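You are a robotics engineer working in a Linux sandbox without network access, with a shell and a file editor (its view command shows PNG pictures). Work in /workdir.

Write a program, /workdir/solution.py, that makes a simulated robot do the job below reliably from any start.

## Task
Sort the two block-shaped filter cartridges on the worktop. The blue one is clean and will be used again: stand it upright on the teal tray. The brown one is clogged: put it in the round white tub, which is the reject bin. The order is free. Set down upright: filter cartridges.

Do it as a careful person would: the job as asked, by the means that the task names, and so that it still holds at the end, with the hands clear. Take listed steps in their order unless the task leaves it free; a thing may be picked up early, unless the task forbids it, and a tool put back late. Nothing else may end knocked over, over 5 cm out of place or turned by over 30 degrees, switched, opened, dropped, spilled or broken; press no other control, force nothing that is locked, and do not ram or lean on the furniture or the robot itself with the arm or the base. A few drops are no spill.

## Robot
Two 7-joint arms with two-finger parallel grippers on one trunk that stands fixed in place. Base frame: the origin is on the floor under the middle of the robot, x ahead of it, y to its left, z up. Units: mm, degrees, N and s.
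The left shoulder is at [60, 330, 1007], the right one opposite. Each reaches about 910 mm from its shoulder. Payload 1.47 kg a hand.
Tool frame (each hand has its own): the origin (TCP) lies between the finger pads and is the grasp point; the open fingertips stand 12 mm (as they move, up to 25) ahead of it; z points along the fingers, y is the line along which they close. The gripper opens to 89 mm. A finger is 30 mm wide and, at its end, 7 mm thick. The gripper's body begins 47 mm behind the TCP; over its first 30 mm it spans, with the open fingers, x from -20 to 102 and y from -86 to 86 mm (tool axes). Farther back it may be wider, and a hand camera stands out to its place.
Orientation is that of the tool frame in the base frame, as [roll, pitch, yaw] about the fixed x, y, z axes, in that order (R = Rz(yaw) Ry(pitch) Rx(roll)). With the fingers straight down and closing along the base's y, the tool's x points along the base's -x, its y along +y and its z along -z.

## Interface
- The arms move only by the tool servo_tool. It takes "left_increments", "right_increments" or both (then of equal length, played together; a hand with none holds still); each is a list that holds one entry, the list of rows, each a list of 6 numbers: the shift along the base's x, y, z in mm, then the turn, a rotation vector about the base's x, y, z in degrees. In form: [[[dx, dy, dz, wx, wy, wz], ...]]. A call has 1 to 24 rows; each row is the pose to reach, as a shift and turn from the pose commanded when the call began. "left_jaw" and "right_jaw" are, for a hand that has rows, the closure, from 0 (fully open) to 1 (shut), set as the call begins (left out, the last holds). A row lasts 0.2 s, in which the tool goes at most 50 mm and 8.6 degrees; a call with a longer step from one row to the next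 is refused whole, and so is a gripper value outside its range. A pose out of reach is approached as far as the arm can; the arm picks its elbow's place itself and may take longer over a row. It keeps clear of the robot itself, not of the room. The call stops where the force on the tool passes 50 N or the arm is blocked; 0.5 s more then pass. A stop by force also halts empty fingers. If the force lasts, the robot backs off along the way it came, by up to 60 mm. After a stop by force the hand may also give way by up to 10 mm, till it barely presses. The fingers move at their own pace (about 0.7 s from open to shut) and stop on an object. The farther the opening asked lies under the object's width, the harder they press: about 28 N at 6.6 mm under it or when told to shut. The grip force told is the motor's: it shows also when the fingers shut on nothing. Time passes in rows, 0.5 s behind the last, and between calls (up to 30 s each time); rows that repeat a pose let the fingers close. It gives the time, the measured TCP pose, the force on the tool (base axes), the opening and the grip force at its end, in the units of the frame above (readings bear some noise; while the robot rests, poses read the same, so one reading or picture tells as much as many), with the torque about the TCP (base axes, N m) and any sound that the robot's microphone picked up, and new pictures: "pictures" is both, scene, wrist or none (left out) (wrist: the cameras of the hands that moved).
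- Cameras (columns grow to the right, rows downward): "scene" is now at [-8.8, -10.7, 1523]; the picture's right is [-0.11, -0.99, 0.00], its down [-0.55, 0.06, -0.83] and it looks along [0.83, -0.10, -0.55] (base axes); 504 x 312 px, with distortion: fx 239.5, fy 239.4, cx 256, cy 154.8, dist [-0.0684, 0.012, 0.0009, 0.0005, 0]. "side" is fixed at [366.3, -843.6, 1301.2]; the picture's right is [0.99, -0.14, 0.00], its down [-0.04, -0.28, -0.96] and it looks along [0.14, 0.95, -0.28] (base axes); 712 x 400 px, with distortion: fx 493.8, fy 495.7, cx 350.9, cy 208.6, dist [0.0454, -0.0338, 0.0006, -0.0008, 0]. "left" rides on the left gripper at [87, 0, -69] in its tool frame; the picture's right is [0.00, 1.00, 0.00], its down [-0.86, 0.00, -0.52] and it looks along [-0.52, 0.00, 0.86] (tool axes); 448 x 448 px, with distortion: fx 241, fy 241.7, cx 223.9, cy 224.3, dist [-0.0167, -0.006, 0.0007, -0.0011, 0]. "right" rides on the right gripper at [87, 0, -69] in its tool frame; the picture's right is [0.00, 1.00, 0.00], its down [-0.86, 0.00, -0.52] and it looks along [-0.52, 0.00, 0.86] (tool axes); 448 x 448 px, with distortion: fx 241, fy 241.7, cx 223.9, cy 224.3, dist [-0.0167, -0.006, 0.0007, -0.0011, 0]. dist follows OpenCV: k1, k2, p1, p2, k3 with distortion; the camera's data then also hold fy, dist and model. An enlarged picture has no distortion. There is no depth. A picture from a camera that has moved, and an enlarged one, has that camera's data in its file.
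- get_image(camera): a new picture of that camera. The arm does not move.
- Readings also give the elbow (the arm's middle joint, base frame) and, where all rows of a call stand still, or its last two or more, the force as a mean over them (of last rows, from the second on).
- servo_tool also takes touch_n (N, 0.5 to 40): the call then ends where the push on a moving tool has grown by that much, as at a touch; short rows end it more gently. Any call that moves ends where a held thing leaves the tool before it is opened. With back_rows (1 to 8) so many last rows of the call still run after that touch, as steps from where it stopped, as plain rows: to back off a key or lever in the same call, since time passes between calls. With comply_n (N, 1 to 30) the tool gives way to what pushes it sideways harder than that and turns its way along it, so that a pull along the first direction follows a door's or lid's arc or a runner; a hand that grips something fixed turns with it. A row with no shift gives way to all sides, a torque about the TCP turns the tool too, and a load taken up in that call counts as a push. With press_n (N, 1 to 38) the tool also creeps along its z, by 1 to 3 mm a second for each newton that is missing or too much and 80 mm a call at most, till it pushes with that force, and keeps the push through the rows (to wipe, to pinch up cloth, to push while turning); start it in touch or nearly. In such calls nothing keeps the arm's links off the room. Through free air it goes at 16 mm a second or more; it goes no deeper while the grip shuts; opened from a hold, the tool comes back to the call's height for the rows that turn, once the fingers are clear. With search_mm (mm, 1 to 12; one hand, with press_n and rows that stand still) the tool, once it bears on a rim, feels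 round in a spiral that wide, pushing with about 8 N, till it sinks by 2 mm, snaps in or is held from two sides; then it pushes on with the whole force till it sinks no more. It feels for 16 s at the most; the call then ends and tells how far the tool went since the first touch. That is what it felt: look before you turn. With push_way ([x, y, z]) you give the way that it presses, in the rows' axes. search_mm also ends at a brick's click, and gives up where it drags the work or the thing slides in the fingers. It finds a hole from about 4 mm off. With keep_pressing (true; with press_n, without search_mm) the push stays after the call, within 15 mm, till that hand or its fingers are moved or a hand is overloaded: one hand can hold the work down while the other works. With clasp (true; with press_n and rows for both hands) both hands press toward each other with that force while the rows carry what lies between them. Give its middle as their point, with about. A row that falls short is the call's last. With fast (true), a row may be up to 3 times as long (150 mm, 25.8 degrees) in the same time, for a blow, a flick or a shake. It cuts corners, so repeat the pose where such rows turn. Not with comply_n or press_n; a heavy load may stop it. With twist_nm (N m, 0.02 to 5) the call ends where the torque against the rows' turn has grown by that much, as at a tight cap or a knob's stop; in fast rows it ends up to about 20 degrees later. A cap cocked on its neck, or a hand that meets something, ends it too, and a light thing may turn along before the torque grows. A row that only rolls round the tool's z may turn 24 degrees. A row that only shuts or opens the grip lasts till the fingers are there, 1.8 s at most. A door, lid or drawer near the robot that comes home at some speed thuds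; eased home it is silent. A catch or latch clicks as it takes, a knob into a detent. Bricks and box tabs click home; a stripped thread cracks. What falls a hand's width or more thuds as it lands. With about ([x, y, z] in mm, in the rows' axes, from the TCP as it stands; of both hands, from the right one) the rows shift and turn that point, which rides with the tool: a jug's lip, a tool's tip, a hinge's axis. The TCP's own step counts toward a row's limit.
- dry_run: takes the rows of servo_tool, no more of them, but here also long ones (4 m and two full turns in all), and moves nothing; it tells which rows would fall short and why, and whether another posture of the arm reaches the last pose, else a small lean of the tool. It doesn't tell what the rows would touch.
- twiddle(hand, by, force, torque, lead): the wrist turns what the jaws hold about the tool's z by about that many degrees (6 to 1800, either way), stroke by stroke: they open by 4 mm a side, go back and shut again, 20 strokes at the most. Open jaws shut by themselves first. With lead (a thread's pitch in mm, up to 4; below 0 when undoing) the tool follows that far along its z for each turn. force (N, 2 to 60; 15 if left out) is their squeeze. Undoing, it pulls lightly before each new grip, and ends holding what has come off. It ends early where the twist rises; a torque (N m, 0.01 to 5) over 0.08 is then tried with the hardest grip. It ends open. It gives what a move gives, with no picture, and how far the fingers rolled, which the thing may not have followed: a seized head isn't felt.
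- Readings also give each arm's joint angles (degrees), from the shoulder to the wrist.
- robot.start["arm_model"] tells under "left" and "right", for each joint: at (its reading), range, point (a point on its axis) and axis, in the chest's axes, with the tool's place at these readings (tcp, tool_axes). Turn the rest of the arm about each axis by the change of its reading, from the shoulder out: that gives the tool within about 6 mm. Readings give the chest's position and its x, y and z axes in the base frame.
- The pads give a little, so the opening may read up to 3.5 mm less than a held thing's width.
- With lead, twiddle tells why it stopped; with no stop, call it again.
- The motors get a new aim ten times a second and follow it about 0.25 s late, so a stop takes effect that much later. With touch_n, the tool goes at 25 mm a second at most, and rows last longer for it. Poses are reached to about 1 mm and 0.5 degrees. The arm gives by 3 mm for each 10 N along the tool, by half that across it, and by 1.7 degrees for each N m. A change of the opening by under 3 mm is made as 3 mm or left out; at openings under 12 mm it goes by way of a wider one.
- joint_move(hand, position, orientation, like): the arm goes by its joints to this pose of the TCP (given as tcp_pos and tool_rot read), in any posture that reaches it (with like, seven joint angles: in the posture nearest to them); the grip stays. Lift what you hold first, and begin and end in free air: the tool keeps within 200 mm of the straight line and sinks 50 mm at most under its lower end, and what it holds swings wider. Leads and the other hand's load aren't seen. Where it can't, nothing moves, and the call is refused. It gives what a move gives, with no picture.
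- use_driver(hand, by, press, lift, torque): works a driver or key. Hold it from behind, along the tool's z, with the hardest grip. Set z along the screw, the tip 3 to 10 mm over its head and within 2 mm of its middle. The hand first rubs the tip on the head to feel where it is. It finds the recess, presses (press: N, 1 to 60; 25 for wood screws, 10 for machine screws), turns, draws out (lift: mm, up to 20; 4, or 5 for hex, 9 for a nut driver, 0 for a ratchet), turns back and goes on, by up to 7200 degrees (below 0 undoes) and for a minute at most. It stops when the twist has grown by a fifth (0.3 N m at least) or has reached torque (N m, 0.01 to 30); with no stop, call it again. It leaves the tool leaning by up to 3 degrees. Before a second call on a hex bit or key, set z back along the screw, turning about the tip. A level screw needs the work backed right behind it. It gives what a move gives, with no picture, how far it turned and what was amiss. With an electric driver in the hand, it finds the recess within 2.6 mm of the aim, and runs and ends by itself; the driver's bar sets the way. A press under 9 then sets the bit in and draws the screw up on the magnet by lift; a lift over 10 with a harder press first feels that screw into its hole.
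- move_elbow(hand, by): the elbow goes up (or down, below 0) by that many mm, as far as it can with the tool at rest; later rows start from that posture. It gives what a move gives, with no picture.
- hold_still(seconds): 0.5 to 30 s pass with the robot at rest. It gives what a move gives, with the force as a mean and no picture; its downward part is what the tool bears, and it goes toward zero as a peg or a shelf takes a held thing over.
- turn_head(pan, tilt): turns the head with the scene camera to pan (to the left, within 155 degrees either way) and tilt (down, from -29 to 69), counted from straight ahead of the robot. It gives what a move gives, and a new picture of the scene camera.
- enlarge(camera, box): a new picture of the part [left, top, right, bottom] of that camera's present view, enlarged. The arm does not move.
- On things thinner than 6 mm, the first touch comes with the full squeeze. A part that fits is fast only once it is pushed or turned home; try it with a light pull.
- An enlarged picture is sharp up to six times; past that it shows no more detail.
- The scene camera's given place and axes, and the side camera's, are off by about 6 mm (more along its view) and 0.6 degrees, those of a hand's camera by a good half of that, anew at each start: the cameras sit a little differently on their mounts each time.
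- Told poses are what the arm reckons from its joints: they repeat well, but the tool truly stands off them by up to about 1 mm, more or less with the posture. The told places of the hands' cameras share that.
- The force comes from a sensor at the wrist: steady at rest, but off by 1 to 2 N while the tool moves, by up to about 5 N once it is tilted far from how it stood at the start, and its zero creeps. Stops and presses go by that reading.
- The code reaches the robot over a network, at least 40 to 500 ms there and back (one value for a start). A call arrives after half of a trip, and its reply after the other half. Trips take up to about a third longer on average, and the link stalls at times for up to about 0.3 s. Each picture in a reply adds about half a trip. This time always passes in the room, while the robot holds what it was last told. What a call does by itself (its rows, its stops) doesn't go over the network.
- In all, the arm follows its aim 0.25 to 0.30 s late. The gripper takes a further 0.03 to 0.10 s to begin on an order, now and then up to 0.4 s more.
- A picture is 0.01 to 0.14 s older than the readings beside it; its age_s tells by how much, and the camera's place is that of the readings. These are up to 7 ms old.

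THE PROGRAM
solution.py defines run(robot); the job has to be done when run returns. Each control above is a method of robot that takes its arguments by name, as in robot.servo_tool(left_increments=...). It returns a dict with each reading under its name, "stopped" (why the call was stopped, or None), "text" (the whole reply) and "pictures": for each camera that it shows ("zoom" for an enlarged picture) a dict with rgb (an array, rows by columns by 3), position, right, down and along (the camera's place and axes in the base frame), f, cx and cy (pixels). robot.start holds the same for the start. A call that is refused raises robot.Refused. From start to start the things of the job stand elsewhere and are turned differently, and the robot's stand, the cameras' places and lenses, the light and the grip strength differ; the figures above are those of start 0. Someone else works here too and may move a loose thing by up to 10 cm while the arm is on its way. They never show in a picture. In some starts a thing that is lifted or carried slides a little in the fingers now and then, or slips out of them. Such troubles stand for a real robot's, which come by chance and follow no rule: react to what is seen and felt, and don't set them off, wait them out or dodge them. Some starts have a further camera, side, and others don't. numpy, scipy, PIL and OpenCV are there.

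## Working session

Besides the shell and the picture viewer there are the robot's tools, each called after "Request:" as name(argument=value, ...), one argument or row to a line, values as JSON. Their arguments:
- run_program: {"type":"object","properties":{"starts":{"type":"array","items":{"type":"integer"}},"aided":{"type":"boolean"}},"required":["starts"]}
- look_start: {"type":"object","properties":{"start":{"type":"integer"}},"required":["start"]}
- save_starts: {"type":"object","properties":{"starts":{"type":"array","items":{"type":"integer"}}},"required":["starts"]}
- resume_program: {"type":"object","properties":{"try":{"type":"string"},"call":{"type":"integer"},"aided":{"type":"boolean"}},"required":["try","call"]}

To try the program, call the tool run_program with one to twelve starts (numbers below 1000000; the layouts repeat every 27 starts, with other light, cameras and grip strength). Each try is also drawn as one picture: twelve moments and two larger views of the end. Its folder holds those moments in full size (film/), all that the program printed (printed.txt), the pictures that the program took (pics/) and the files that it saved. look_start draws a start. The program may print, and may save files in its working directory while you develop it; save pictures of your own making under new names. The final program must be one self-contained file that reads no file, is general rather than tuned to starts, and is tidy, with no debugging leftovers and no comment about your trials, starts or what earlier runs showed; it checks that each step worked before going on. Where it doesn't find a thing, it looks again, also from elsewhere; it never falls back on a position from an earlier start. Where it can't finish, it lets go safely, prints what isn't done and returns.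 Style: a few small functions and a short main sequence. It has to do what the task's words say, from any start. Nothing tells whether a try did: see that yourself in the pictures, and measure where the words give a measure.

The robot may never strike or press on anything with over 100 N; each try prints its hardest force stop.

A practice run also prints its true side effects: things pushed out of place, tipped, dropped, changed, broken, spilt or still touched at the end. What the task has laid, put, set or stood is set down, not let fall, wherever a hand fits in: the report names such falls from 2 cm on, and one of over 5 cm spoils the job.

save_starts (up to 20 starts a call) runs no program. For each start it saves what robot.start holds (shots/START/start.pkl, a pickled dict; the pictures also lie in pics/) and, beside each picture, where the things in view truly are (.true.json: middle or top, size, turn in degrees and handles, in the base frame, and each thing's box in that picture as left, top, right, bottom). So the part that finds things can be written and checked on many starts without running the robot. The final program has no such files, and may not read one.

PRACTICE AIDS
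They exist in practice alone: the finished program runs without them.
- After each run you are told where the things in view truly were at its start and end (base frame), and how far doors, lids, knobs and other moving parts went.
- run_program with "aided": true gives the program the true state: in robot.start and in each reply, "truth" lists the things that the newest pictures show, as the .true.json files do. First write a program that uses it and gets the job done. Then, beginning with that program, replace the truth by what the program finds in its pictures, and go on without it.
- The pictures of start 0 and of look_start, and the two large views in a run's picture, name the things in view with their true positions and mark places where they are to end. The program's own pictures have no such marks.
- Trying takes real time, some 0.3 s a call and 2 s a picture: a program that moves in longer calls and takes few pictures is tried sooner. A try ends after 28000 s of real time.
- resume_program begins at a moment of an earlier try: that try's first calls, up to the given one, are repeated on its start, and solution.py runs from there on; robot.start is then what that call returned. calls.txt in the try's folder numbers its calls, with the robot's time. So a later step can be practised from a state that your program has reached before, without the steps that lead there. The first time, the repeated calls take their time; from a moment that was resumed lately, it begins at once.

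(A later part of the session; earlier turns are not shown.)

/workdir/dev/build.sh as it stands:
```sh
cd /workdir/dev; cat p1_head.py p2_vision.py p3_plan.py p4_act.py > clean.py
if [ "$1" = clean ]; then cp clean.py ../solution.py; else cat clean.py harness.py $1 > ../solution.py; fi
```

```bash
cd /workdir/dev; sh build.sh clean; wc ../solution.py; awk 'length>120' ../solution.py; cat ../solution.py
```

```text
  903  5451 41972 ../solution.py
"""Sort two filter cartridges: the blue one onto the teal tray, the brown one into the white tub.

The left arm does the work. A pose is [x, y, z, heading, tilt]: the fingers lean from straight down
by the tilt toward the heading and close along a level line, with the hand camera on the upper side.
The world is a dict of what was last seen of "blue", "brown", "tray" and "tub"; under "placed" it names
the cartridges that were set down at their goals rather than fell there. Units: mm, degrees.
"""
from collections import namedtuple
from contextlib import suppress
from itertools import islice, product

import cv2
import numpy as np
from scipy.optimize import least_squares
from scipy.spatial.transform import Rotation

GOALS = {"blue": "tray", "brown": "tub"}
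ROUNDS = 30

# The workplace.
WORKTOP, FLOOR, RIM = 910, 914.5, 1050  # heights: the worktop, the tray's and tub's floor, the tub's rim
TUB_OUTER, TUB_INNER, TUB_FOOT = 113, 103, 97  # radii
TRAY = np.array([306., 416.])
CARTRIDGE, BEVEL = np.array([84., 34., 100.]), 2.5  # width, thickness, height; its rounded edges
CORNERS = np.array(list(product((-.5, .5), repeat=3))) * CARTRIDGE
SURFACE = np.array(list(product((-.5, 0, .5), (-.5, .5), (-.5, 0, .5)))) * CARTRIDGE
RESTS = {"upright": np.eye(3),
         "on edge": np.array([[0., 0, 1], [0, 1, 0], [-1, 0, 0]]),
         "flat": np.array([[0., 0, 1], [1, 0, 0], [0, 1, 0]])}
COLOURS = {"blue": (204, 240, .38), "brown": (14, 33, .27), "tray": (160, 200, .25)}  # hues, least saturation
GRID = np.stack(np.meshgrid(np.arange(200, 1060, 2.), np.arange(-600, 760, 2.), indexing="ij"), -1)
WAYS = np.stack([np.cos(np.arange(36) * np.pi / 18), np.sin(np.arange(36) * np.pi / 18)])
UP = np.array([0., 0., 1.])

# The robot.
SHOULDER, WRIST_REACH = np.array([60., 330., 1007.]), 649
FULL_OPENING, READY_OPENING = 88.7, 56
HOVER, NEAR = 1095, 1052  # heights at which the empty hand clears the tub, and the cartridges
TIGHT, AMPLE = 3, 25  # the least room that a move may leave, and the most that counts
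FREE, BRISK, SLOW, GENTLE, CREEP = 37, 25, 12, 6, 2.2  # speeds, in mm a row
LEG = 100  # how far a load is carried between two looks at it
# Grips as tilt, offset from the middle toward the hand, and depth under the upper face.
UPRIGHT_GRIPS = [(5, 0, 23), (15, 4, 23), (25, 7, 23), (30, 9, 23), (35, 10, 23), (38, 11, 23), (45, 14, 23),
                 (5, 0, 15), (15, 4, 15), (25, 7, 15), (30, 9, 15), (35, 4, 15), (40, 4, 15), (45, 4, 15), (50, 4, 15),
                 (55, 17, 26), (55, 30, 26), (70, 22, 31), (70, 36, 31), (55, 17, 18), (70, 22, 23), (70, 36, 23)]
LYING_GRIPS = [(-30, -17, 20), (-20, -14, 20), (0, 0, 20), (0, 25, 20), (15, 5, 20), (30, 12, 20), (30, 32, 20),
               (45, 22, 20), (45, 38, 20), (55, 25, 20), (70, 36, 20)]
TURNING_PLACES = [(330, 200), (430, 200)]  # in front of the wall cupboards, where the hand can swing round
RIGHT_PARKED = np.array([200., -480., 1280.])
VIEWS = np.array([[410., 400, 1240, 0, 37], [490, 280, 1200, 0, 40], [500, 60, 1200, -25, 40],
                  [470, 440, 1200, 10, 35], [620, 260, 1160, -5, 55], [540, -110, 1180, -40, 45]])

Cartridge = namedtuple("Cartridge", "centre axes rest")
Grasp = namedtuple("Grasp", "name pose opening held")  # held: the cartridge in the tool's frame
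Plan = namedtuple("Plan", "score goal grasp approach delivery")


class Trouble(Exception):
    """A step didn't work out."""


class Stuck(Trouble):
    """There is no step to take."""

# ---------------------------------------------------------------- seeing

def project(cam, points):
    """Pixels of points in the base frame; those outside the lens's field land off the picture."""
    offset = points - cam["position"]
    depth = np.maximum(offset @ cam["along"], 1)
    u, v = offset @ cam["right"] / depth, offset @ cam["down"] / depth
    k1, k2, p1, p2, _ = cam["dist"]
    r2 = np.minimum(u * u + v * v, 2.5)
    scale = 1 + k1 * r2 + k2 * r2 * r2
    bent = np.stack([u * scale + 2 * p1 * u * v + p2 * (r2 + 2 * u * u),
                     v * scale + 2 * p2 * u * v + p1 * (r2 + 2 * v * v)], -1)
    return bent * [cam["f"], cam["fy"]] + [cam["cx"] - .5, cam["cy"] - .5]


def from_above(cam, image, height):
    """The image laid on the level plane at this height, one value for each point of GRID."""
    pixels = project(cam, np.dstack([GRID, np.full(GRID.shape[:2], height)])).astype(np.float32)
    return cv2.remap(image, pixels, None, cv2.INTER_LINEAR)


def colour_masks(cam, name):
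    """Where the colour shows plainly, and the same with its glare, which pales it but doesn't weaken it."""
    rgb = cv2.GaussianBlur(cam["rgb"].astype(np.float32), (0, 0), .8) + 1
    grey = rgb.mean(2)
    white = (grey > np.percentile(grey, 40)) & (rgb.max(2) < 245) & (np.ptp(rgb, axis=2) < .3 * grey)
    if white.sum() > 500:
        rgb /= np.median(rgb[white] / grey[white, None], 0)
    hue, saturation, value = cv2.split(cv2.cvtColor(rgb, cv2.COLOR_RGB2HSV))
    low, high, least = COLOURS[name]
    plain = (hue > low) & (hue < high) & (saturation > least) & (value > 22)
    strength = saturation * value
    usual = np.median(strength[plain]) if plain.any() else np.inf
    glossy = plain | (hue > low - 8) & (hue < high + 3) & (strength > .55 * usual)
    return [cv2.morphologyEx(m.astype(np.uint8), cv2.MORPH_OPEN, np.ones((3, 3), np.uint8)) for m in (plain, glossy)]


def blobs(mask, least):
    """Outlines of the mask's patches, the largest first."""
    outlines = cv2.findContours(mask, cv2.RETR_EXTERNAL, cv2.CHAIN_APPROX_NONE)[0]
    return [o[:, 0] for o in sorted(outlines, key=cv2.contourArea, reverse=True) if cv2.contourArea(o) > least]


def resting(x, y, yaw, rest):
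    c, s = np.cos(np.radians(yaw)), np.sin(np.radians(yaw))
    axes = np.array([[c, -s, 0], [s, c, 0], [0, 0, 1]]) @ RESTS[rest]
    return Cartridge(np.array([x, y, WORKTOP + np.abs(axes[2]) @ CARTRIDGE / 2]), axes, rest)


def corners(cartridge):
    return cartridge.centre + CORNERS @ cartridge.axes.T


def silhouette(cam, cartridge):
    """The least and the most that a cartridge's outline extends along WAYS, in pixels.

    Faces seen at a grazing angle lose their colour, so they may be missing from the outline.
    """
    points = cartridge.centre + CORNERS * (1 - 2 * BEVEL / CARTRIDGE) @ cartridge.axes.T
    sight = (cam["position"] - points) @ cartridge.axes
    sure = (sight * np.sign(CORNERS)).max(1) > .45 * np.linalg.norm(sight, axis=1)
    rounding = BEVEL * cam["f"] / np.maximum((points - cam["position"]) @ cam["along"], 1)
    reach = project(cam, points) @ WAYS + rounding[:, None]
    return reach[sure | ~sure.any()].max(0), reach.max(0)


def fit_cartridge(cam, outline, rest):
    """The cartridge in this rest that matches an outline best, after its misfit relative to its size.

    Besides x, y and yaw, the fit allows for a blurred outline and for the camera being off along its view.
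    """
    extent = (outline @ WAYS).max(0)
    u, v = (outline.mean(0) - [cam["cx"], cam["cy"]]) / cam["f"]
    ray = cam["along"] + u * cam["right"] + v * cam["down"]
    x, y, _ = cam["position"] + ray * (resting(0, 0, 0, rest).centre[2] + 10 - cam["position"][2]) / min(ray[2], -.01)
    if not (230 < x < 1000 and -550 < y < 650):
        return np.inf, None

    def bounds(q):
        position = cam["position"] + 11 * np.tanh(q[4] / 11) * cam["along"]
        return silhouette({**cam, "position": position}, resting(*q[:3], rest))

    def misfit(q):
        return np.r_[extent + q[3] - np.clip(extent + q[3], *bounds(q)), 4 * q[3], np.full(4, q[4] / 6)]

    def score(fit):
        unseen = np.abs(bounds(fit.x)[1] - extent).mean()
        pixels = np.abs(fit.fun).mean() + .08 * unseen
        return (pixels if rest == "upright" else 1.3 * pixels + .15) / np.sqrt(cv2.contourArea(outline))

    fits = [least_squares(misfit, [x, y, yaw, 0, 0], loss="soft_l1", max_nfev=25) for yaw in (0, 45, 90, 135)]
    fit = min(fits, key=score)
    return score(fit), resting(*fit.x[:3], rest)


def find_cartridge(cam, name, earlier):
    """The best fit to the colour's outlines; in doubt, the cartridge rests as it did earlier."""
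    limits = np.array(cam["rgb"].shape[1::-1]) - 2
    outlines = [o for mask in colour_masks(cam, name) for o in blobs(mask, 80)[:3] if ((o > 1) & (o < limits)).all()]
    fits = [fit_cartridge(cam, outline, rest) for outline in outlines for rest in RESTS]
    options = [(-misfit * (.7 if earlier and cartridge.rest == earlier.rest else 1), cartridge)
               for misfit, cartridge in fits if misfit < .035]
    return best(options)[1] if options else None


def keep_top(cartridge, earlier):
    """Both ends look alike, so a lying cartridge's top is the end it was before, or the one it toppled toward."""
    hint = 200 * earlier.axes[:, 2] + cartridge.centre - earlier.centre
    if cartridge.rest == "upright" or cartridge.axes[:, 2] @ hint >= 0:
        return cartridge
    return cartridge._replace(axes=np.diag([-1, -1, 1]) @ cartridge.axes)


def find_held(cam, held, name, tcp, axes):
    """The held cartridge in the tool's frame, judged by the end that is clear of the hand.

    It is taken to have swivelled between the pads only where sliding alone fits clearly worse.
    """
    def posed(x, y, z, swivel=0):
        turn = Rotation.from_euler("y", swivel, degrees=True).as_matrix()
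        return held._replace(centre=turn @ [x, y, z], axes=turn @ held.axes)

    def misfit(q, extent):
        centre, turned, _ = posed(*q)
        cartridge = Cartridge(tcp + axes @ centre, axes @ turned, None)
        return (extent - np.clip(extent, *silhouette(cam, cartridge)))[WAYS[1] < -.01]

    def fitted(outline, *swivel):
        fit = least_squares(misfit, [*held.centre, *swivel], loss="soft_l1", args=((outline @ WAYS).max(0),))
        return -np.abs(fit.fun).mean(), posed(*fit.x)

    for outline in blobs(colour_masks(cam, name)[0], 2500)[:1]:
        match, slid = fitted(outline)
        better, swivelled = best(fitted(outline, swivel) for swivel in (-30, 30)) if match < -1.2 else (match, slid)
        if better > max(match / 3, -1):
            return swivelled
        if match > -3:
            return slid
    return None


def find_tray(cam):
    """The tray's corners in the base frame, if enough of it shows."""
    patches = blobs(from_above(cam, colour_masks(cam, "tray")[0], FLOOR + 10), 400)
    if not patches:
        return None
    columns, rows = np.vstack(patches).T
    outline = cv2.convexHull(GRID[rows, columns].astype(np.float32))
    box = cv2.minAreaRect(outline)
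    whole = np.abs(np.sort(box[1]) - TRAY).max() < 35 and cv2.contourArea(outline) > .65 * TRAY.prod()
    return cv2.boxPoints(box) if whole else None


def circle_evidence(cam, height, radius, bright_inside=True):
    """For each point of GRID, the share of a level circle about it that shows as an edge."""
    light = np.log(cv2.GaussianBlur(cam["rgb"].astype(np.float32).mean(2), (0, 0), .7) + 10)
    plane = cv2.GaussianBlur(from_above(cam, light, height), (0, 0), 1)
    seen = cv2.erode(from_above(cam, np.ones(light.shape, np.uint8), height), np.ones((13, 13), np.uint8))
    slope = np.stack(np.gradient(plane), -1) * seen[..., None] * (-1. if bright_inside else 1.)
    slope /= np.linalg.norm(slope, axis=2, keepdims=True) + .015
    angles = np.radians(np.arange(0, 360, 4))
    total = np.zeros(plane.shape)
    for way in np.stack([np.cos(angles), np.sin(angles)], 1):
        edge = np.maximum(slope @ way, 0) ** 2
        total += np.roll(edge ** 4, tuple(np.round(-way * radius / 2).astype(int)), (0, 1))
    return total / len(angles)


def find_tub(cam):
    rim = circle_evidence(cam, RIM, TUB_OUTER) + circle_evidence(cam, RIM, TUB_INNER, False)
    foot = circle_evidence(cam, WORKTOP, TUB_FOOT)
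    evidence = cv2.GaussianBlur(rim + cv2.dilate(foot, np.ones((5, 5), np.uint8)), (0, 0), 1)
    best = np.unravel_index(evidence.argmax(), evidence.shape)
    return GRID[best] if evidence[best] > .3 else None


def find(cam, name, world):
    if name in GOALS:
        return find_cartridge(cam, name, world.get(name))
    return find_tub(cam) if name == "tub" else find_tray(cam)


def depth_in(tray, point):
    return cv2.pointPolygonTest(tray, (float(point[0]), float(point[1])), True)


def is_sorted(name, world):
    if name not in world["placed"] or not {name, GOALS[name]} <= set(world) or world[name].rest != "upright":
        return False
    if GOALS[name] == "tub":
        return np.linalg.norm(world[name].centre[:2] - world["tub"]) < TUB_FOOT
    return depth_in(world["tray"], world[name].centre) > 55


def unsorted(world):
    return [name for name in GOALS if not is_sorted(name, world)]


def in_the_open(world):
    """The things to keep an eye on: all but a cartridge that stands in the tub."""
    return ["tub", "tray"] + [name for name in GOALS if GOALS[name] != "tub" or not is_sorted(name, world)]



# ---------------------------------------------------------------- planning

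def level(heading):
    return np.array([np.cos(np.radians(heading)), np.sin(np.radians(heading)), 0 * heading]).T


def bearing(point):
    """Heading from the shoulder to a point."""
    return np.degrees(np.arctan2(point[1] - SHOULDER[1], point[0] - SHOULDER[0]))


def nearest_turn(angle, to):
    return to + (angle - to + 180) % 360 - 180


def tool_axes(pose):
    ahead, tilt = level(pose[..., 3]), np.radians(pose[..., 4:])
    x = ahead * np.cos(tilt) + UP * np.sin(tilt)
    z = ahead * np.sin(tilt) - UP * np.cos(tilt)
    return np.stack([x, np.cross(z, x), z], -1)


def carried(held, pose):
    """The held cartridge in the base frame."""
    return Cartridge(pose[:3] + tool_axes(pose) @ held.centre, tool_axes(pose) @ held.axes, held.rest)


def wrist_at(pose):
    fingers = tool_axes(pose)[..., 2]
    flange = pose[..., :3] - 247 * fingers - SHOULDER
    outward = flange - fingers * np.sum(flange * fingers, -1, keepdims=True)
    return SHOULDER + flange - 76 * outward / np.linalg.norm(outward, axis=-1, keepdims=True)


def moved(pose, up=0., back=0., tilt=0.):
    return pose + np.r_[UP * up - level(pose[3]) * back, 0, tilt]


def drawn_up(pose, height):
    """The pose from which the hand comes down on this one, drawn back a little as it leans."""
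    return moved(pose, up=height - pose[2], back=.006 * pose[4] * (height - pose[2]))


def interpolate(route, step):
    """Poses along a route, at most a step apart; a degree counts as 6 mm."""
    poses = [route[0]]
    for a, b in zip(route, route[1:]):
        length = max(np.linalg.norm((b - a)[:3]), 6 * np.linalg.norm((b - a)[3:]))
        poses.extend(np.linspace(a, b, int(length / step) + 2)[1:])
    return np.array(poses)


def hand_spheres(opening):
    """Fingers, knuckles, body, the box under it, camera and flange as rows of x, y, z, radius."""
    half, tip = opening / 2, 26 - 14 * (opening / FULL_OPENING) ** 2
    side = [(x, half + 6, tip - back, 8) for x in (-8, 8) for back in (7, 25, 43)]
< truncated lines 326-553 >
...ange(0., 360, 20)) * length)
    for turn, tilt in product(range(-120, 121, 30), (20, 30, 45)) if gain > 4 else ():
        pose = np.r_[top, bearing(top) + turn, tilt]
        pose[:3] += 15 * np.sin(np.radians(tilt)) * UP - 26 * tool_axes(pose)[:, 2]
        hover = drawn_up(pose, HOVER)
        way, approach = free_route(start, hover, world, 0)
        room = min(way, margin([hover, pose, pose + shift, hover + shift], others, 0))
        if room > TIGHT:
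            yield gain + room - abs(turn) / 20 - abs(tilt - 30) / 5, [*approach, pose, pose + shift]


# ---------------------------------------------------------------- acting

class Arm:
    """The left arm, with its latest reading and what it holds."""

    def __init__(self, robot):
        self.robot, self.reading = robot, robot.start
        self.grasp, self.failed_grasps = None, 0
        self.last_known = {}  # each cartridge as it was last seen or held
        self.camera_shift = 0.  # how far its camera sits beside its told place
        self.held_bias = np.zeros(3)  # by how much that camera misjudges the held cartridge

    @property
    def axes(self):
        return Rotation.from_euler("xyz", self.reading["left_tool_rot"], degrees=True).as_matrix()

    @property
    def pose(self):
        x, y, z = self.axes.T
        j1, _, j3, _, j5, j6, j7 = self.reading["left_joint angles"]
        heading = nearest_turn(np.degrees(np.arctan2(y[0], -y[1])), j7 + j5 * np.cos(np.radians(j6)) - j3 - j1)
        return np.r_[self.reading["left_tcp_pos"], heading, np.degrees(np.arctan2(x[2], -z[2]))]

    @property
    def opening(self):
        return self.reading["left_opening"]

    def is_loaded(self):
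        """Whether a cartridge is between the fingers; a grip that has gone slack is shut again to tell."""
        if self.grasp and self.opening > 20 and self.reading["left_gripper_force"] < 8:
            self.set_jaws(0)
        return self.grasp is not None and self.opening > 20

    def is_at(self, pose):
        return np.abs(self.pose - pose).max() < 6

    def picture(self, camera):
        """The camera's picture with its data; it is taken once for each reading."""
        pictures = self.reading.setdefault("pictures", {})
        if camera not in pictures:
            pictures[camera] = dict(self.robot.get_image(camera=camera)["pictures"][camera])
            if camera == "left":
                pictures[camera]["position"] = pictures[camera]["position"] + self.axes[:, 1] * self.camera_shift
        return pictures[camera]

    def rows(self, poses):
        turns = Rotation.from_matrix(tool_axes(poses) @ self.axes.T).as_rotvec(degrees=True)
        return [np.hstack([poses[:, :3] - self.reading["left_tcp_pos"], turns]).tolist()]

    def reaches(self, route):
        poses = interpolate([self.pose, *route], 400)[1:25]
        return "fall short" not in self.robot.dry_run(left_increments=self.rows(poses))["text"]

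    def keep_elbow_up(self):
        """A sinking elbow swings out sideways, where the appliances are."""
        leftward = level(bearing(wrist_at(self.pose)) + 90)
        if not -100 < (self.reading["left_elbow"] - SHOULDER) @ leftward < 60:
            self.reading = self.robot.move_elbow(hand="left", by=150)

    def follow(self, route, speed=FREE, **options):
        """Moves along a route in short stretches and returns why it was stopped, if it was."""
        poses, count = interpolate([self.pose, *route], speed), min(int(150 / speed), 24)
        for first in range(1, len(poses), count):
            self.keep_elbow_up()
            stretch = interpolate([self.pose, *poses[first:first + count]], speed + 6)[1:25]
            self.reading = self.robot.servo_tool(left_increments=self.rows(stretch), **options)
            if self.reading["stopped"]:
                break
        if self.grasp:
            row = np.abs(poses - self.pose).sum(1).argmin() - 3  # a slip is felt about three rows late
            self.last_known[self.grasp.name] = carried(self.grasp.held, poses[max(row, 0)])
        return self.reading["stopped"]

    def go(self, route, speed=FREE, **options):
        stopped = self.follow(route, speed, **options)
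        if not self.is_at(route[-1]):
            raise Trouble(stopped or "the hand fell short of its aim")

    def set_jaws(self, opening):
        self.reading = self.robot.servo_tool(left_increments=[[[0.] * 6] * 4], left_jaw=1 - opening / FULL_OPENING)

    def release(self):
        self.set_jaws(self.grasp.opening)
        self.grasp = None


def clear_the_view(robot):
    shift = RIGHT_PARKED - robot.start["right_tcp_pos"]
    robot.servo_tool(right_increments=[[[*(shift * part), 0, 0, 0] for part in np.linspace(0, 1, 17)[1:]]])
    robot.turn_head(pan=8, tilt=40)


def is_contradicted(arm, name, cartridge):
    """Whether a cartridge that the hand camera makes out from afar shows elsewhere to the scene camera."""
    far = np.linalg.norm(cartridge.centre - arm.pose[:3]) > 220
    other = find_cartridge(arm.picture("scene"), name, cartridge) if far else None
    return other is not None and np.linalg.norm(other.centre - cartridge.centre) > 80


def look(arm, world, names, cameras=("left", "scene")):
    """Updates the world with the named things and returns the names of those that don't show clearly."""
    missing = list(names)
    for camera, name in product(cameras, names):
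        thing = find(arm.picture(camera), name, world) if name in missing else None
        if thing is None or camera == "left" and name in GOALS and is_contradicted(arm, name, thing):
            continue
        if name in GOALS:
            thing = arm.last_known[name] = keep_top(thing, arm.last_known.get(name, thing))
        elif (camera, name) == ("scene", "tub") and np.linalg.norm(thing - world.get("tub", 0)) < 25:
            thing = world["tub"]  # it hasn't moved, and the hand camera tells its place better
        world[name] = thing
        missing.remove(name)
    return missing


def withdraw(arm, world):
    if arm.pose[2] < HOVER - 6:
        arm.go(way_out(arm.pose, world, arm.opening)[1], BRISK)


def survey(arm, world):
    """Looks from one place after another till everything is found."""
    withdraw(arm, world)
    missing = in_the_open(world)
    for view in lookouts(world):
        room, route = free_route(arm.pose, view, world, arm.opening)
        if room >= min(margin([arm.pose], world, arm.opening), TIGHT):
            arm.go(route)
        missing = look(arm, world, missing)
        if not missing:
            return
    for name in missing:
        world.pop(name, None)
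    if {"tub", "tray"} & set(missing):
        raise Stuck(f"can't find the {' or the '.join(missing)}")


def choose(arm, world, names):
    """The best plan for one of the cartridges; failing a direct one, to stand it up or to lay it aside first."""
    for stopover in (None, "worktop", "aside"):
        options = [plan for name in names if name in world
                   for plan in islice(plans(name, stopover or GOALS[name], arm.pose, world), 10)]
        for plan in sorted(options, key=lambda option: -option.score):
            if arm.reaches([*plan.approach, plan.grasp.pose, *plan.delivery]):
                return plan
    return None


def close_in(arm, world, plan):
    """Brings the open hand right over a cartridge, going after it if it was moved; returns goal and grasp."""
    name = plan.grasp.name
    for _ in range(4):
        arm.go(plan.approach, left_jaw=1 - plan.grasp.opening / FULL_OPENING)
        plan = None if name in look(arm, world, [name, "tub"]) else choose(arm, world, [name])
        if plan is None:
            raise Trouble(f"the {name} cartridge isn't as it was seen")
        if np.abs(plan.approach[-1] - arm.pose).max() < 25:
            break
    arm.go([*plan.approach, poised(plan.grasp)], SLOW, touch_n=10, left_jaw=1 - plan.grasp.opening / FULL_OPENING)
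    missing = look(arm, world, [name], ["left"])
    shift, grasp = best((-np.linalg.norm(g.pose - plan.grasp.pose), g) for g in grasps(name, world))
    if missing or -shift > 15 or grasp.held.rest != plan.grasp.held.rest:
        raise Trouble(f"the {name} cartridge isn't under the hand")
    return plan.goal, grasp


def sight_load(arm):
    return find_held(arm.picture("left"), arm.grasp.held, arm.grasp.name, arm.pose[:3], arm.axes)


def straddle(arm, pose):
    """Lowers the open fingers; if one lands on the cartridge, they try again a little to the side."""
    above = drawn_up(pose, arm.pose[2] - 8)
    for shift in np.outer((0, 4, -4), np.r_[tool_axes(pose)[:, 1], 0, 0]):
        arm.follow([above + shift, pose + shift], GENTLE, touch_n=6)
        if arm.is_at(pose + shift):
            return
        above = drawn_up(pose, arm.pose[2] + 12)
        arm.go([above + shift], GENTLE)
    raise Trouble("something is in the way of the fingers")


def grip(arm, world, grasp):
    """Shuts the fingers on the cartridge and notes how the camera sees it there."""
    straddle(arm, grasp.pose)
    arm.set_jaws(0)
    arm.grasp = grasp
    if abs(arm.opening - np.abs(grasp.held.axes[1]) @ CARTRIDGE) > 5:
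        arm.release()
        raise Trouble(f"the fingers missed the {grasp.name} cartridge")
    del world[grasp.name]
    world["placed"].discard(grasp.name)
    arm.failed_grasps = 0
    seen = sight_load(arm)
    error = seen.centre - grasp.held.centre if seen and np.allclose(seen.axes, grasp.held.axes) else np.zeros(3)
    arm.held_bias = error * [1, 0, 1]
    arm.camera_shift -= error[1]


def holds_well(arm):
    """Updates where the cartridge sits in the hand, and tells whether enough of it is between the fingers."""
    if not arm.is_loaded():
        raise Trouble(f"the {arm.grasp.name} cartridge slipped out of the fingers")
    seen = sight_load(arm)
    if seen:
        arm.grasp = arm.grasp._replace(held=seen._replace(centre=(seen.centre - arm.held_bias) * [1, 0, 1]))
    return is_secure(arm.grasp.held)


def touch_down(arm, end):
    """Lowers the held cartridge till it is borne, at about the given pose, and opens the fingers."""
    for depth in (18, 26):
        if arm.is_loaded() and arm.follow([moved(end, up=-depth)], CREEP, touch_n=4):
            arm.release()
            return
    raise Trouble("nothing bears the cartridge")


def descend(arm, end):
    """Brings the held cartridge down from over its spot, and stands it there unless something is in the way."""
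    plumb = end + (arm.pose - end) * 25 / (arm.pose - end)[2]
    stopped = arm.follow([plumb, moved(end, up=24)], GENTLE, touch_n=8)
    if stopped:
        holds_well(arm)
        if corners(carried(arm.grasp.held, arm.pose))[:, 2].min() > FLOOR + 15:
            raise Trouble(stopped)
        end = arm.pose
    touch_down(arm, end)


def set_back(arm, pose):
    name = arm.grasp.name
    touch_down(arm, pose)
    raise Trouble(f"the {name} cartridge slid in the fingers and was set down for a new grip")


def pick(arm, world, plan):
    """Takes up the plan's cartridge and returns where it is to go."""
    arm.failed_grasps += 1  # till the fingers hold it
    goal, grasp = close_in(arm, world, plan)
    grip(arm, world, grasp)
    arm.go([lifted(grasp)], SLOW)
    if not holds_well(arm):
        set_back(arm, grasp.pose)
    return goal


def route_to(goal, arm, world):
    delivery = best(deliveries(arm.grasp, arm.pose, goal, world))
    if delivery is None:
        raise Trouble(f"there is no clear way to the {goal}")
    return delivery[1]


def carry(arm, world, route):
    """Follows a route in short legs; a cartridge that slides is set down as soon as there is room under it."""
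    for pose in interpolate([arm.pose, *route], LEG):
        if not arm.is_at(pose):
            arm.go([pose], SLOW)
        below = np.r_[pose[:2], arm.grasp.pose[2], pose[3:]]
        if not holds_well(arm) and may_lower(arm.grasp, pose, below, world):
            set_back(arm, below)


def put(arm, world, goal):
    """Carries the held cartridge over in stages, looking at the goal after each, and stands it there."""
    name = arm.grasp.name
    for stage in (1, 2, 3):
        carry(arm, world, route_to(goal, arm, world)[:stage])
        if goal == "tub" and not is_secure(arm.grasp.held):
            raise Trouble(f"the {name} cartridge has slid too far to be lowered into the tub")
        if goal in world:
            look(arm, world, [goal])
    *way, end = route_to(goal, arm, world)
    carry(arm, world, way)
    descend(arm, end)
    if goal == GOALS[name]:
        world["placed"].add(name)
    withdraw(arm, world)
    look(arm, world, [name], ["left"])


def choose_drag(arm, world):
    drag = best(drag for name in unsorted(world) if name in world for drag in drags(name, arm.pose, world))
    if drag is None:
        raise Stuck("there is no cartridge in sight that the hand can get at")
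    return drag[1]


def drag_clear(arm, world):
    """Draws a cartridge that the fingers can't get round into the open."""
    arm.go(choose_drag(arm, world)[:-2], left_jaw=1 - READY_OPENING / FULL_OPENING)
    look(arm, world, [*unsorted(world), "tub"], ["left"])
    *approach, pose, end = choose_drag(arm, world)
    arm.go([*approach, drawn_up(pose, pose[2] + 25)], SLOW, touch_n=10, left_jaw=1)
    if not arm.follow([pose, moved(pose, up=-15)], CREEP, touch_n=4):
        raise Trouble("the cartridge isn't under the fingertips")
    arm.follow([arm.pose + end - pose], GENTLE, press_n=6, push_way=[0, 0, -1])


def let_go(arm, world):
    """Sets down whatever is still held and takes the hand up out of the way."""
    if arm.is_loaded():
        with suppress(Trouble):
            put(arm, world, "worktop")
    if arm.is_loaded():
        arm.follow([moved(arm.pose, up=WORKTOP + 25 - arm.pose[2])], GENTLE, touch_n=5)
        arm.release()
    arm.grasp = None
    with suppress(Trouble):
        withdraw(arm, world)


def take_a_step(arm, world):
    plan = choose(arm, world, unsorted(world))
    if plan is None or arm.failed_grasps > 1 and plan.grasp.held.rest != "upright":
        arm.failed_grasps = 0
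        drag_clear(arm, world)
    elif plan.goal not in world and np.abs(plan.delivery[-1] - plan.grasp.pose).max() < 15:
        raise Stuck(f"the {GOALS[plan.grasp.name]} is out of reach")
    else:
        put(arm, world, pick(arm, world, plan))


def run(robot):
    arm, world, stuck = Arm(robot), {"placed": set()}, 0
    clear_the_view(robot)
    for _ in range(ROUNDS):
        try:
            survey(arm, world)
            if not unsorted(world):
                break
            take_a_step(arm, world)
        except (Trouble, robot.Refused) as trouble:
            print(f"Starting over: {trouble}.")
            let_go(arm, world)
            stuck += isinstance(trouble, Stuck)
            if stuck == 3:
                break
    for name in unsorted(world):
        print(f"Not done: the {name} cartridge wasn't seen standing upright at its place, the {GOALS[name]}.")
```

```bash
cd /workdir; sed -n 318,560p solution.py
```

```text
    return np.array(poses)


def hand_spheres(opening):
    """Fingers, knuckles, body, the box under it, camera and flange as rows of x, y, z, radius."""
    half, tip = opening / 2, 26 - 14 * (opening / FULL_OPENING) ** 2
    side = [(x, half + 6, tip - back, 8) for x in (-8, 8) for back in (7, 25, 43)]
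    side += [(0, 25 + .87 * half, -23 - .65 * half, 13), (0, 42 + .73 * half, -30 - .9 * half, 14),
             (0, 26, -73, 28), (0, 22, -105, 33), (0, 15, -135, 38), (-46, 8, -95, 14), (-46, 8, -112, 14)]
    middle = [(88, 0, -84, 22), (0, 0, -180, 42), (0, 0, -225, 42), (0, 0, -262, 42)]
    return np.vstack([side, np.multiply(side, [1, -1, 1, 1]), middle])


def furniture_gap(points):
    """Distance to the worktop, wall cupboards and appliances, drawn large enough for any stand."""
    x, y, z = np.moveaxis(points, -1, 0)
    cupboards = np.max([1355 - z, -70 - y, np.min([572 - x, .7 * (1010 - x - y), 730 - y], 0)], 0)
    coffee_maker = np.max([z - 1175, 540 - y, x - 260], 0)
    toaster = np.max([z - 1115, 550 - y, .7 * (1215 - x - y)], 0)
    return np.min([z - WORKTOP + 10, cupboards, coffee_maker, toaster], 0)


def things_gap(points, world):
    """Distance to the tub's wall and to the cartridges."""
    gap = np.full(points.shape[:-1], np.inf)
    if "tub" in world:
        wall = np.interp(points[..., 2], [WORKTOP, RIM], [TUB_FOOT, TUB_OUTER]) - 5
        beside = np.abs(np.linalg.norm(points[..., :2] - world["tub"], axis=-1) - wall) - 5
        gap = np.hypot(np.maximum(beside, 0), np.maximum(points[..., 2] - RIM, 0))
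    for cartridge in (world[name] for name in GOALS if name in world):
        outside = np.abs((points - cartridge.centre) @ cartridge.axes) - CARTRIDGE / 2
        gap = np.minimum(gap, np.linalg.norm(np.maximum(outside, 0), axis=-1))
    return gap


def margin(route, world, opening, held=None, grace=0):
    """The least room that a route leaves to obstacles and to the ends of the arm's reach.

    Over so many centimetres of grace the held cartridge may brush what it rested against.
    """
    poses = interpolate(route, 10)
    axes, spheres, wrist = tool_axes(poses).swapaxes(1, 2), hand_spheres(opening), wrist_at(poses)
    points = np.concatenate([poses[:, None, :3] + spheres[:, :3] @ axes, wrist[:, None]], 1)
    gaps = np.minimum(furniture_gap(points), things_gap(points, world)) - np.r_[spheres[:, 3], 55]
    stretch = np.linalg.norm(wrist - SHOULDER, axis=1)
    room = min(gaps.min(), (WRIST_REACH + 3 - stretch.max()) / 1.5, (stretch.min() - 190) / 6, AMPLE)
    if held is not None:
        load = poses[:, None, :3] + (held.centre + SURFACE @ held.axes.T) @ axes
        gaps = things_gap(load - 12 * UP, world)  # it may slide down on the way
        gaps[:grace] = np.maximum(gaps[:grace], TIGHT + 1)
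        room = min(room, gaps.min())
    return room


def best(options):
    return max(options, key=lambda option: option[0], default=None)


def clearest(routes, world, opening):
    """The margin of the clearest route for the empty hand, and that route; earlier ones are preferred."""
    rooms = []
    while len(rooms) < len(routes) and AMPLE not in rooms:
        rooms.append(margin(routes[len(rooms)], world, opening))
    index = np.argmax(rooms - np.arange(len(rooms)) / 2)
    return rooms[index], routes[index]


def free_route(start, goal, world, opening):
    low, high = (start, goal) if start[2] < goal[2] else (goal, start)
    bends = [np.r_[high[:2], low[2:]], np.r_[high[:2], low[2], high[3:]], np.r_[high[:3], low[3:]]]
    detours = [[]] + [[bend] for bend in bends] + [[np.r_[VIEWS[1][:2], low[2:]], VIEWS[1]]]
    detours += [[np.r_[place, low[2], pose[3:]] for pose in (start, goal)] for place in TURNING_PLACES]
    return clearest([[start, *detour, goal] for detour in detours], world, opening)


def way_out(start, world, opening):
    """Margin and route up off a cartridge, in the plane of the fingers, till the hand is over everything."""
    routes = [[start, moved(start, HOVER - start[2], back, lean)]
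              for lean, back in product((0, 10, 20, 30, -15), (0, 20, 50))]
    return clearest(routes, world, opening)


def lookouts(world):
    """Poses from which the hand camera sees the worktop, and one from which it sees into the tub."""
    yield from VIEWS[:2]
    if "tub" in world:
        yield moved(np.r_[world["tub"], HOVER + 20, bearing(world["tub"]), 55], back=75)
    yield from VIEWS[2:]


def grasps(name, world):
    """Grasps near a standing cartridge's top, or along a lying one; beside the tub they keep off it a little."""
    cartridge = world[name]
    upright, from_tub = cartridge.rest == "upright", cartridge.centre[:2] - world["tub"]
    beside = from_tub @ cartridge.axes[:2, 1]
    off_centre = 6 * np.sign(beside) * cartridge.axes[:, 1] * (abs(beside) > 100 and np.linalg.norm(from_tub) < 185)
    along, top = cartridge.axes[:, 0 if upright else 2], 2 * cartridge.centre[2] - WORKTOP
    for flip, (tilt, offset, depth) in product((0, 180), UPRIGHT_GRIPS if upright else LYING_GRIPS):
        heading = nearest_turn(np.degrees(np.arctan2(along[1], along[0])) + flip, bearing(cartridge.centre))
        point = np.r_[cartridge.centre[:2], max(top - depth, WORKTOP + 26)] - level(heading) * offset
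        pose = np.r_[point + off_centre, heading, tilt]
        axes = tool_axes(pose)
        held = Cartridge(axes.T @ (cartridge.centre - point), axes.T @ cartridge.axes, cartridge.rest)
        if abs(heading - bearing(point)) < 160:
            yield Grasp(name, pose, FULL_OPENING if cartridge.rest == "flat" else READY_OPENING, held)


def awkwardness(grasp):
    offset, _, depth = np.abs(tool_axes(np.r_[0, 0, 0, 0, grasp.pose[4]]) @ grasp.held.centre)
    return abs(grasp.pose[3] - bearing(grasp.pose)) / 20 + abs(grasp.pose[4] - 33) / 5 + offset / 4 + depth / 2


def resting_pose(held, rest, spot, heading):
    """The hand's pose in which the held cartridge rests on the spot."""
    x, _, z = held.axes @ RESTS[rest][2]
    pose = np.r_[spot + UP * (np.abs(RESTS[rest][2]) @ CARTRIDGE) / 2, heading, np.degrees(np.arctan2(x, -z))]
    pose[:3] -= tool_axes(pose) @ held.centre
    return pose


def is_secure(held):
    return np.all(np.abs(held.centre @ held.axes) < CARTRIDGE / 2 + 3)


def may_lower(grasp, pose, below, world):
    """Whether the held cartridge can go straight down and rest there as it did before."""
    off_the_rim = abs(depth_in(world["tray"], carried(grasp.held, pose).centre)) > 55
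    plumb = abs(pose[4] - grasp.pose[4]) < 2
    return off_the_rim and plumb and margin([pose, below], world, grasp.opening, grasp.held) > 0


def averted(held, pose):
    """The cost of laying a cartridge with its top away from the robot, where it is hard to stand up."""
    return 30 * carried(held, pose).axes[:, 2] @ level(bearing(pose))


def spots(goal, start, world):
    """Where a cartridge may be stood, as point, heading and the cost of that choice."""
    if goal == "tub":
        heading = bearing(world["tub"])
        return [(np.r_[world["tub"], FLOOR] + level(heading) * ahead, heading, 0) for ahead in range(0, 41, 5)]
    if goal == "tray":
        middle = world["tray"].mean(0)
        points = [middle + shift for shift in product(range(-90, 91, 30), repeat=2)]
        return [(np.r_[p, FLOOR], bearing(p), np.linalg.norm(p - middle) / 8)
                for p in points if depth_in(world["tray"], p) > 100]
    points = [p for p in np.array(list(product((465., 515., 565.), range(80, 481, 80))))
              if depth_in(world["tray"], p) < -75 and np.linalg.norm(p - world["tub"]) > 200]
    costs = [np.linalg.norm(p - start[:2]) / 100 + (565 - p[0]) / 12 for p in points]  # not near the front edge
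    return [(np.r_[p, WORKTOP], bearing(p) + turn, cost + abs(turn) / 45)
            for p, cost in zip(points, costs) for turn in range(-135, 136, 45)]


def bends(start, before, goal):
    """Where a carry turns, each with its cost: it rises at once, or stays low till it nears the tub."""
    for lean, back in product({0, before[4] - start[4]}, (0, 50)):
        yield moved(start, max(before[2] - start[2], 0), back, lean), (abs(lean) + back) / 15
    if goal == "tub" and start[2] < HOVER:
        yield np.r_[before[:2], start[2] + 8, before[3], start[4]], 0


def landings(grasp, start, goal, world):
    """The best few poses for setting down at the goal that the hand can also leave again, each after its score."""
    rest, options = grasp.held.rest if goal == "aside" else "upright", []
    for spot, heading, cost in spots(goal, start, world):
        end = resting_pose(grasp.held, rest, spot, heading)
        room = margin([end, moved(end, up=25)], world, grasp.opening, grasp.held) if abs(end[4]) < 85 else 0
        if room > TIGHT:
            options.append((2 * room - cost - averted(grasp.held, end), end))
    options.sort(key=lambda option: -option[0])
    return islice((option for option in options if way_out(option[1], world, grasp.opening)[0] > TIGHT), 3)


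def deliveries(grasp, start, goal, world):
    """Ways to set the held cartridge down at the goal, as score and route; low carries are preferred.

    A route has four poses: its bend, before the goal, over it, and resting on it.
    """
    for score, end in landings(grasp, start, goal, world):
        distance = np.linalg.norm((end - start)[:2])
        far = goal == "tub" and distance > 170
        heights = (165, 185, 205) if far else (45, 135, 165, 185)
        standoffs = [(130, False), (220, False), (200, True), (250, True)] if far else [(0, False)]
        for height, lean, (standoff, plumb) in product(heights, (0, 15, 30, 40), standoffs):
            over = moved(end, up=height, back=lean, tilt=lean)
            before = moved(over, back=max(standoff - lean, 0), tilt=-lean * plumb)
            last = margin([before, over, end], world, grasp.opening, grasp.held)
            cost = (before - end)[4] / 4 + max(standoff - distance, 0) / 3
            for bend, detour in bends(start, before, goal) if last > TIGHT else ():
                grace = 6 if bend[2] > start[2] + 60 else 0
                room = min(last, margin([start, bend, before], world, grasp.opening, grasp.held, grace))
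                aloft = height / 40 + np.linalg.norm((end - bend)[:2]) / 6 if goal == "tub" else height / 2
                if room > TIGHT:
                    yield score + room - cost - detour - aloft, [bend, before, over, end]


def without(name, world):
    return {key: thing for key, thing in world.items() if key != name}


def plans(name, goal, start, world):
    """Ways to bring a cartridge to the goal, beginning with the roomiest grasps."""
    others, options = without(name, world), []
    for grasp in grasps(name, world):
        hovers = [[drawn_up(moved(grasp.pose, tilt=lean), HOVER), poised(grasp), grasp.pose] for lean in (0, 12, 25)]
        room, (hover, _, _) = clearest(hovers, others, grasp.opening)
        if room > TIGHT:
            change = np.abs(hover - start) @ [.01, .01, 0, .03, .03]
            options.append((2 * room - awkwardness(grasp) - change, grasp, hover))
    for score, grasp, hover in sorted(options, key=lambda option: -option[0]):
        way, approach = free_route(start, hover, world, grasp.opening)
        delivery = best(deliveries(grasp, lifted(grasp), goal, others)) if way > 0 else None
        if delivery:
            yield Plan(score + delivery[0], goal, grasp, approach, delivery[1])


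def poised(grasp):
    return drawn_up(grasp.pose, min(grasp.pose[2] + 70, NEAR))


def lifted(grasp):
    return drawn_up(grasp.pose, grasp.pose[2] + 35)


def handiness(point, world):
    """How well the hand could get at a cartridge that lay there."""
    room = min(things_gap(np.r_[point[:2], WORKTOP + 50], world), abs(depth_in(world["tray"], point)) + 80, 150)
    return room - np.linalg.norm(point[:2] - [520, np.clip(point[1], 150, 350)]) / 3


def drags(name, start, world):
    """Ways to draw a cartridge to a handier place under the shut fingertips, as score and route."""
    others, top = without(name, world), world[name].centre * [1, 1, 2] - WORKTOP * UP
    gain, shift = best((handiness(top + shift, others) - handiness(top, others), np.r_[shift, 0, 0])
                       for length in (10, 20, 35, 50, 70) for shift in level(np.arange(0., 360, 20)) * length)
    for turn, tilt in product(range(-120, 121, 30), (20, 30, 45)) if gain > 4 else ():
        pose = np.r_[top, bearing(top) + turn, tilt]
        pose[:3] += 15 * np.sin(np.radians(tilt)) * UP - 26 * tool_axes(pose)[:, 2]
        hover = drawn_up(pose, HOVER)
        way, approach = free_route(start, hover, world, 0)
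        room = min(way, margin([hover, pose, pose + shift, hover + shift], others, 0))
        if room > TIGHT:
            yield gain + room - abs(turn) / 20 - abs(tilt - 30) / 5, [*approach, pose, pose + shift]
```

```bash
cd /workdir/dev; cat sm.sh; cat tr.sh; ls /workdir; ls -d /workdir/*/026* 2>/dev/null; grep -il swivel /workdir/*/026*/* 2>/dev/null | head
```

```text
for r in /workdir/runs/$1_*; do echo "$(basename $r): $(grep -E '^[A-Z]' $r/trace.txt | sed 's/Starting over: //;s/stopped in row [0-9]* (left hand): //' | cut -c1-60 | uniq -c | sed 's/  */ /' | tr '\n' '|')"; done
# compact trace: only notable lines (all with a 2nd argument)
f=/workdir/runs/$1/trace.txt
if [ -n "$2" ]; then sed -n "$2p" $f; else grep -nE "^[A-Za-z]|look|hold|plan|TRUTH|dry|stopped" $f; fi | sed -e 's/ T \[[^]]*\]//' -e 's/; the commanded.*//' -e 's/ F \[[^]]*\]//' -e 's/  */ /g' -e 's/\([0-9]\)\.\([] ]\)/\1\2/g' -e 's/upright/up/g' | cut -c1-200
dev
pics
runs
shots
solution.py
start0
/workdir/runs/026_start135
/workdir/runs/026_start137
/workdir/runs/026_start142
/workdir/runs/026_start145
/workdir/runs/026_start218
/workdir/runs/026_start226
/workdir/runs/026_start232
/workdir/runs/026_start233
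/workdir/runs/026_start135/solution.py
/workdir/runs/026_start137/solution.py
/workdir/runs/026_start142/solution.py
/workdir/runs/026_start145/solution.py
/workdir/runs/026_start218/solution.py
/workdir/runs/026_start226/solution.py
/workdir/runs/026_start232/solution.py
/workdir/runs/026_start233/solution.py
```

```bash
cd /workdir/dev; grep -i swivel /workdir/runs/026_*/trace.txt | head; sh tr.sh 026_start145 | grep -E "^[0-9]+:[A-Z]" | head -40; python -c "import ast;ast.parse(open('/workdir/solution.py').read())"; grep -nE "open\(|truth|TRUTH|pickle|imwrite|save" /workdir/solution.py; mkdir -p old/v17; cp p*.py old/v17/; cp ../solution.py old/v17/clean.py
```

```text
27:Starting over: the brown cartridge slipped out of the fingers.
55:Starting over: the blue cartridge slipped out of the fingers.
89:Starting over: stopped in row 3 (left hand): the held thing left the tool
133:Starting over: the brown cartridge isn't under the hand.
157:Starting over: something is in the way of the fingers.
348:Starting over: the brown cartridge slid in the fingers and was set down for a new grip.
263:def in_the_open(world):
686:    missing = in_the_open(world)
```

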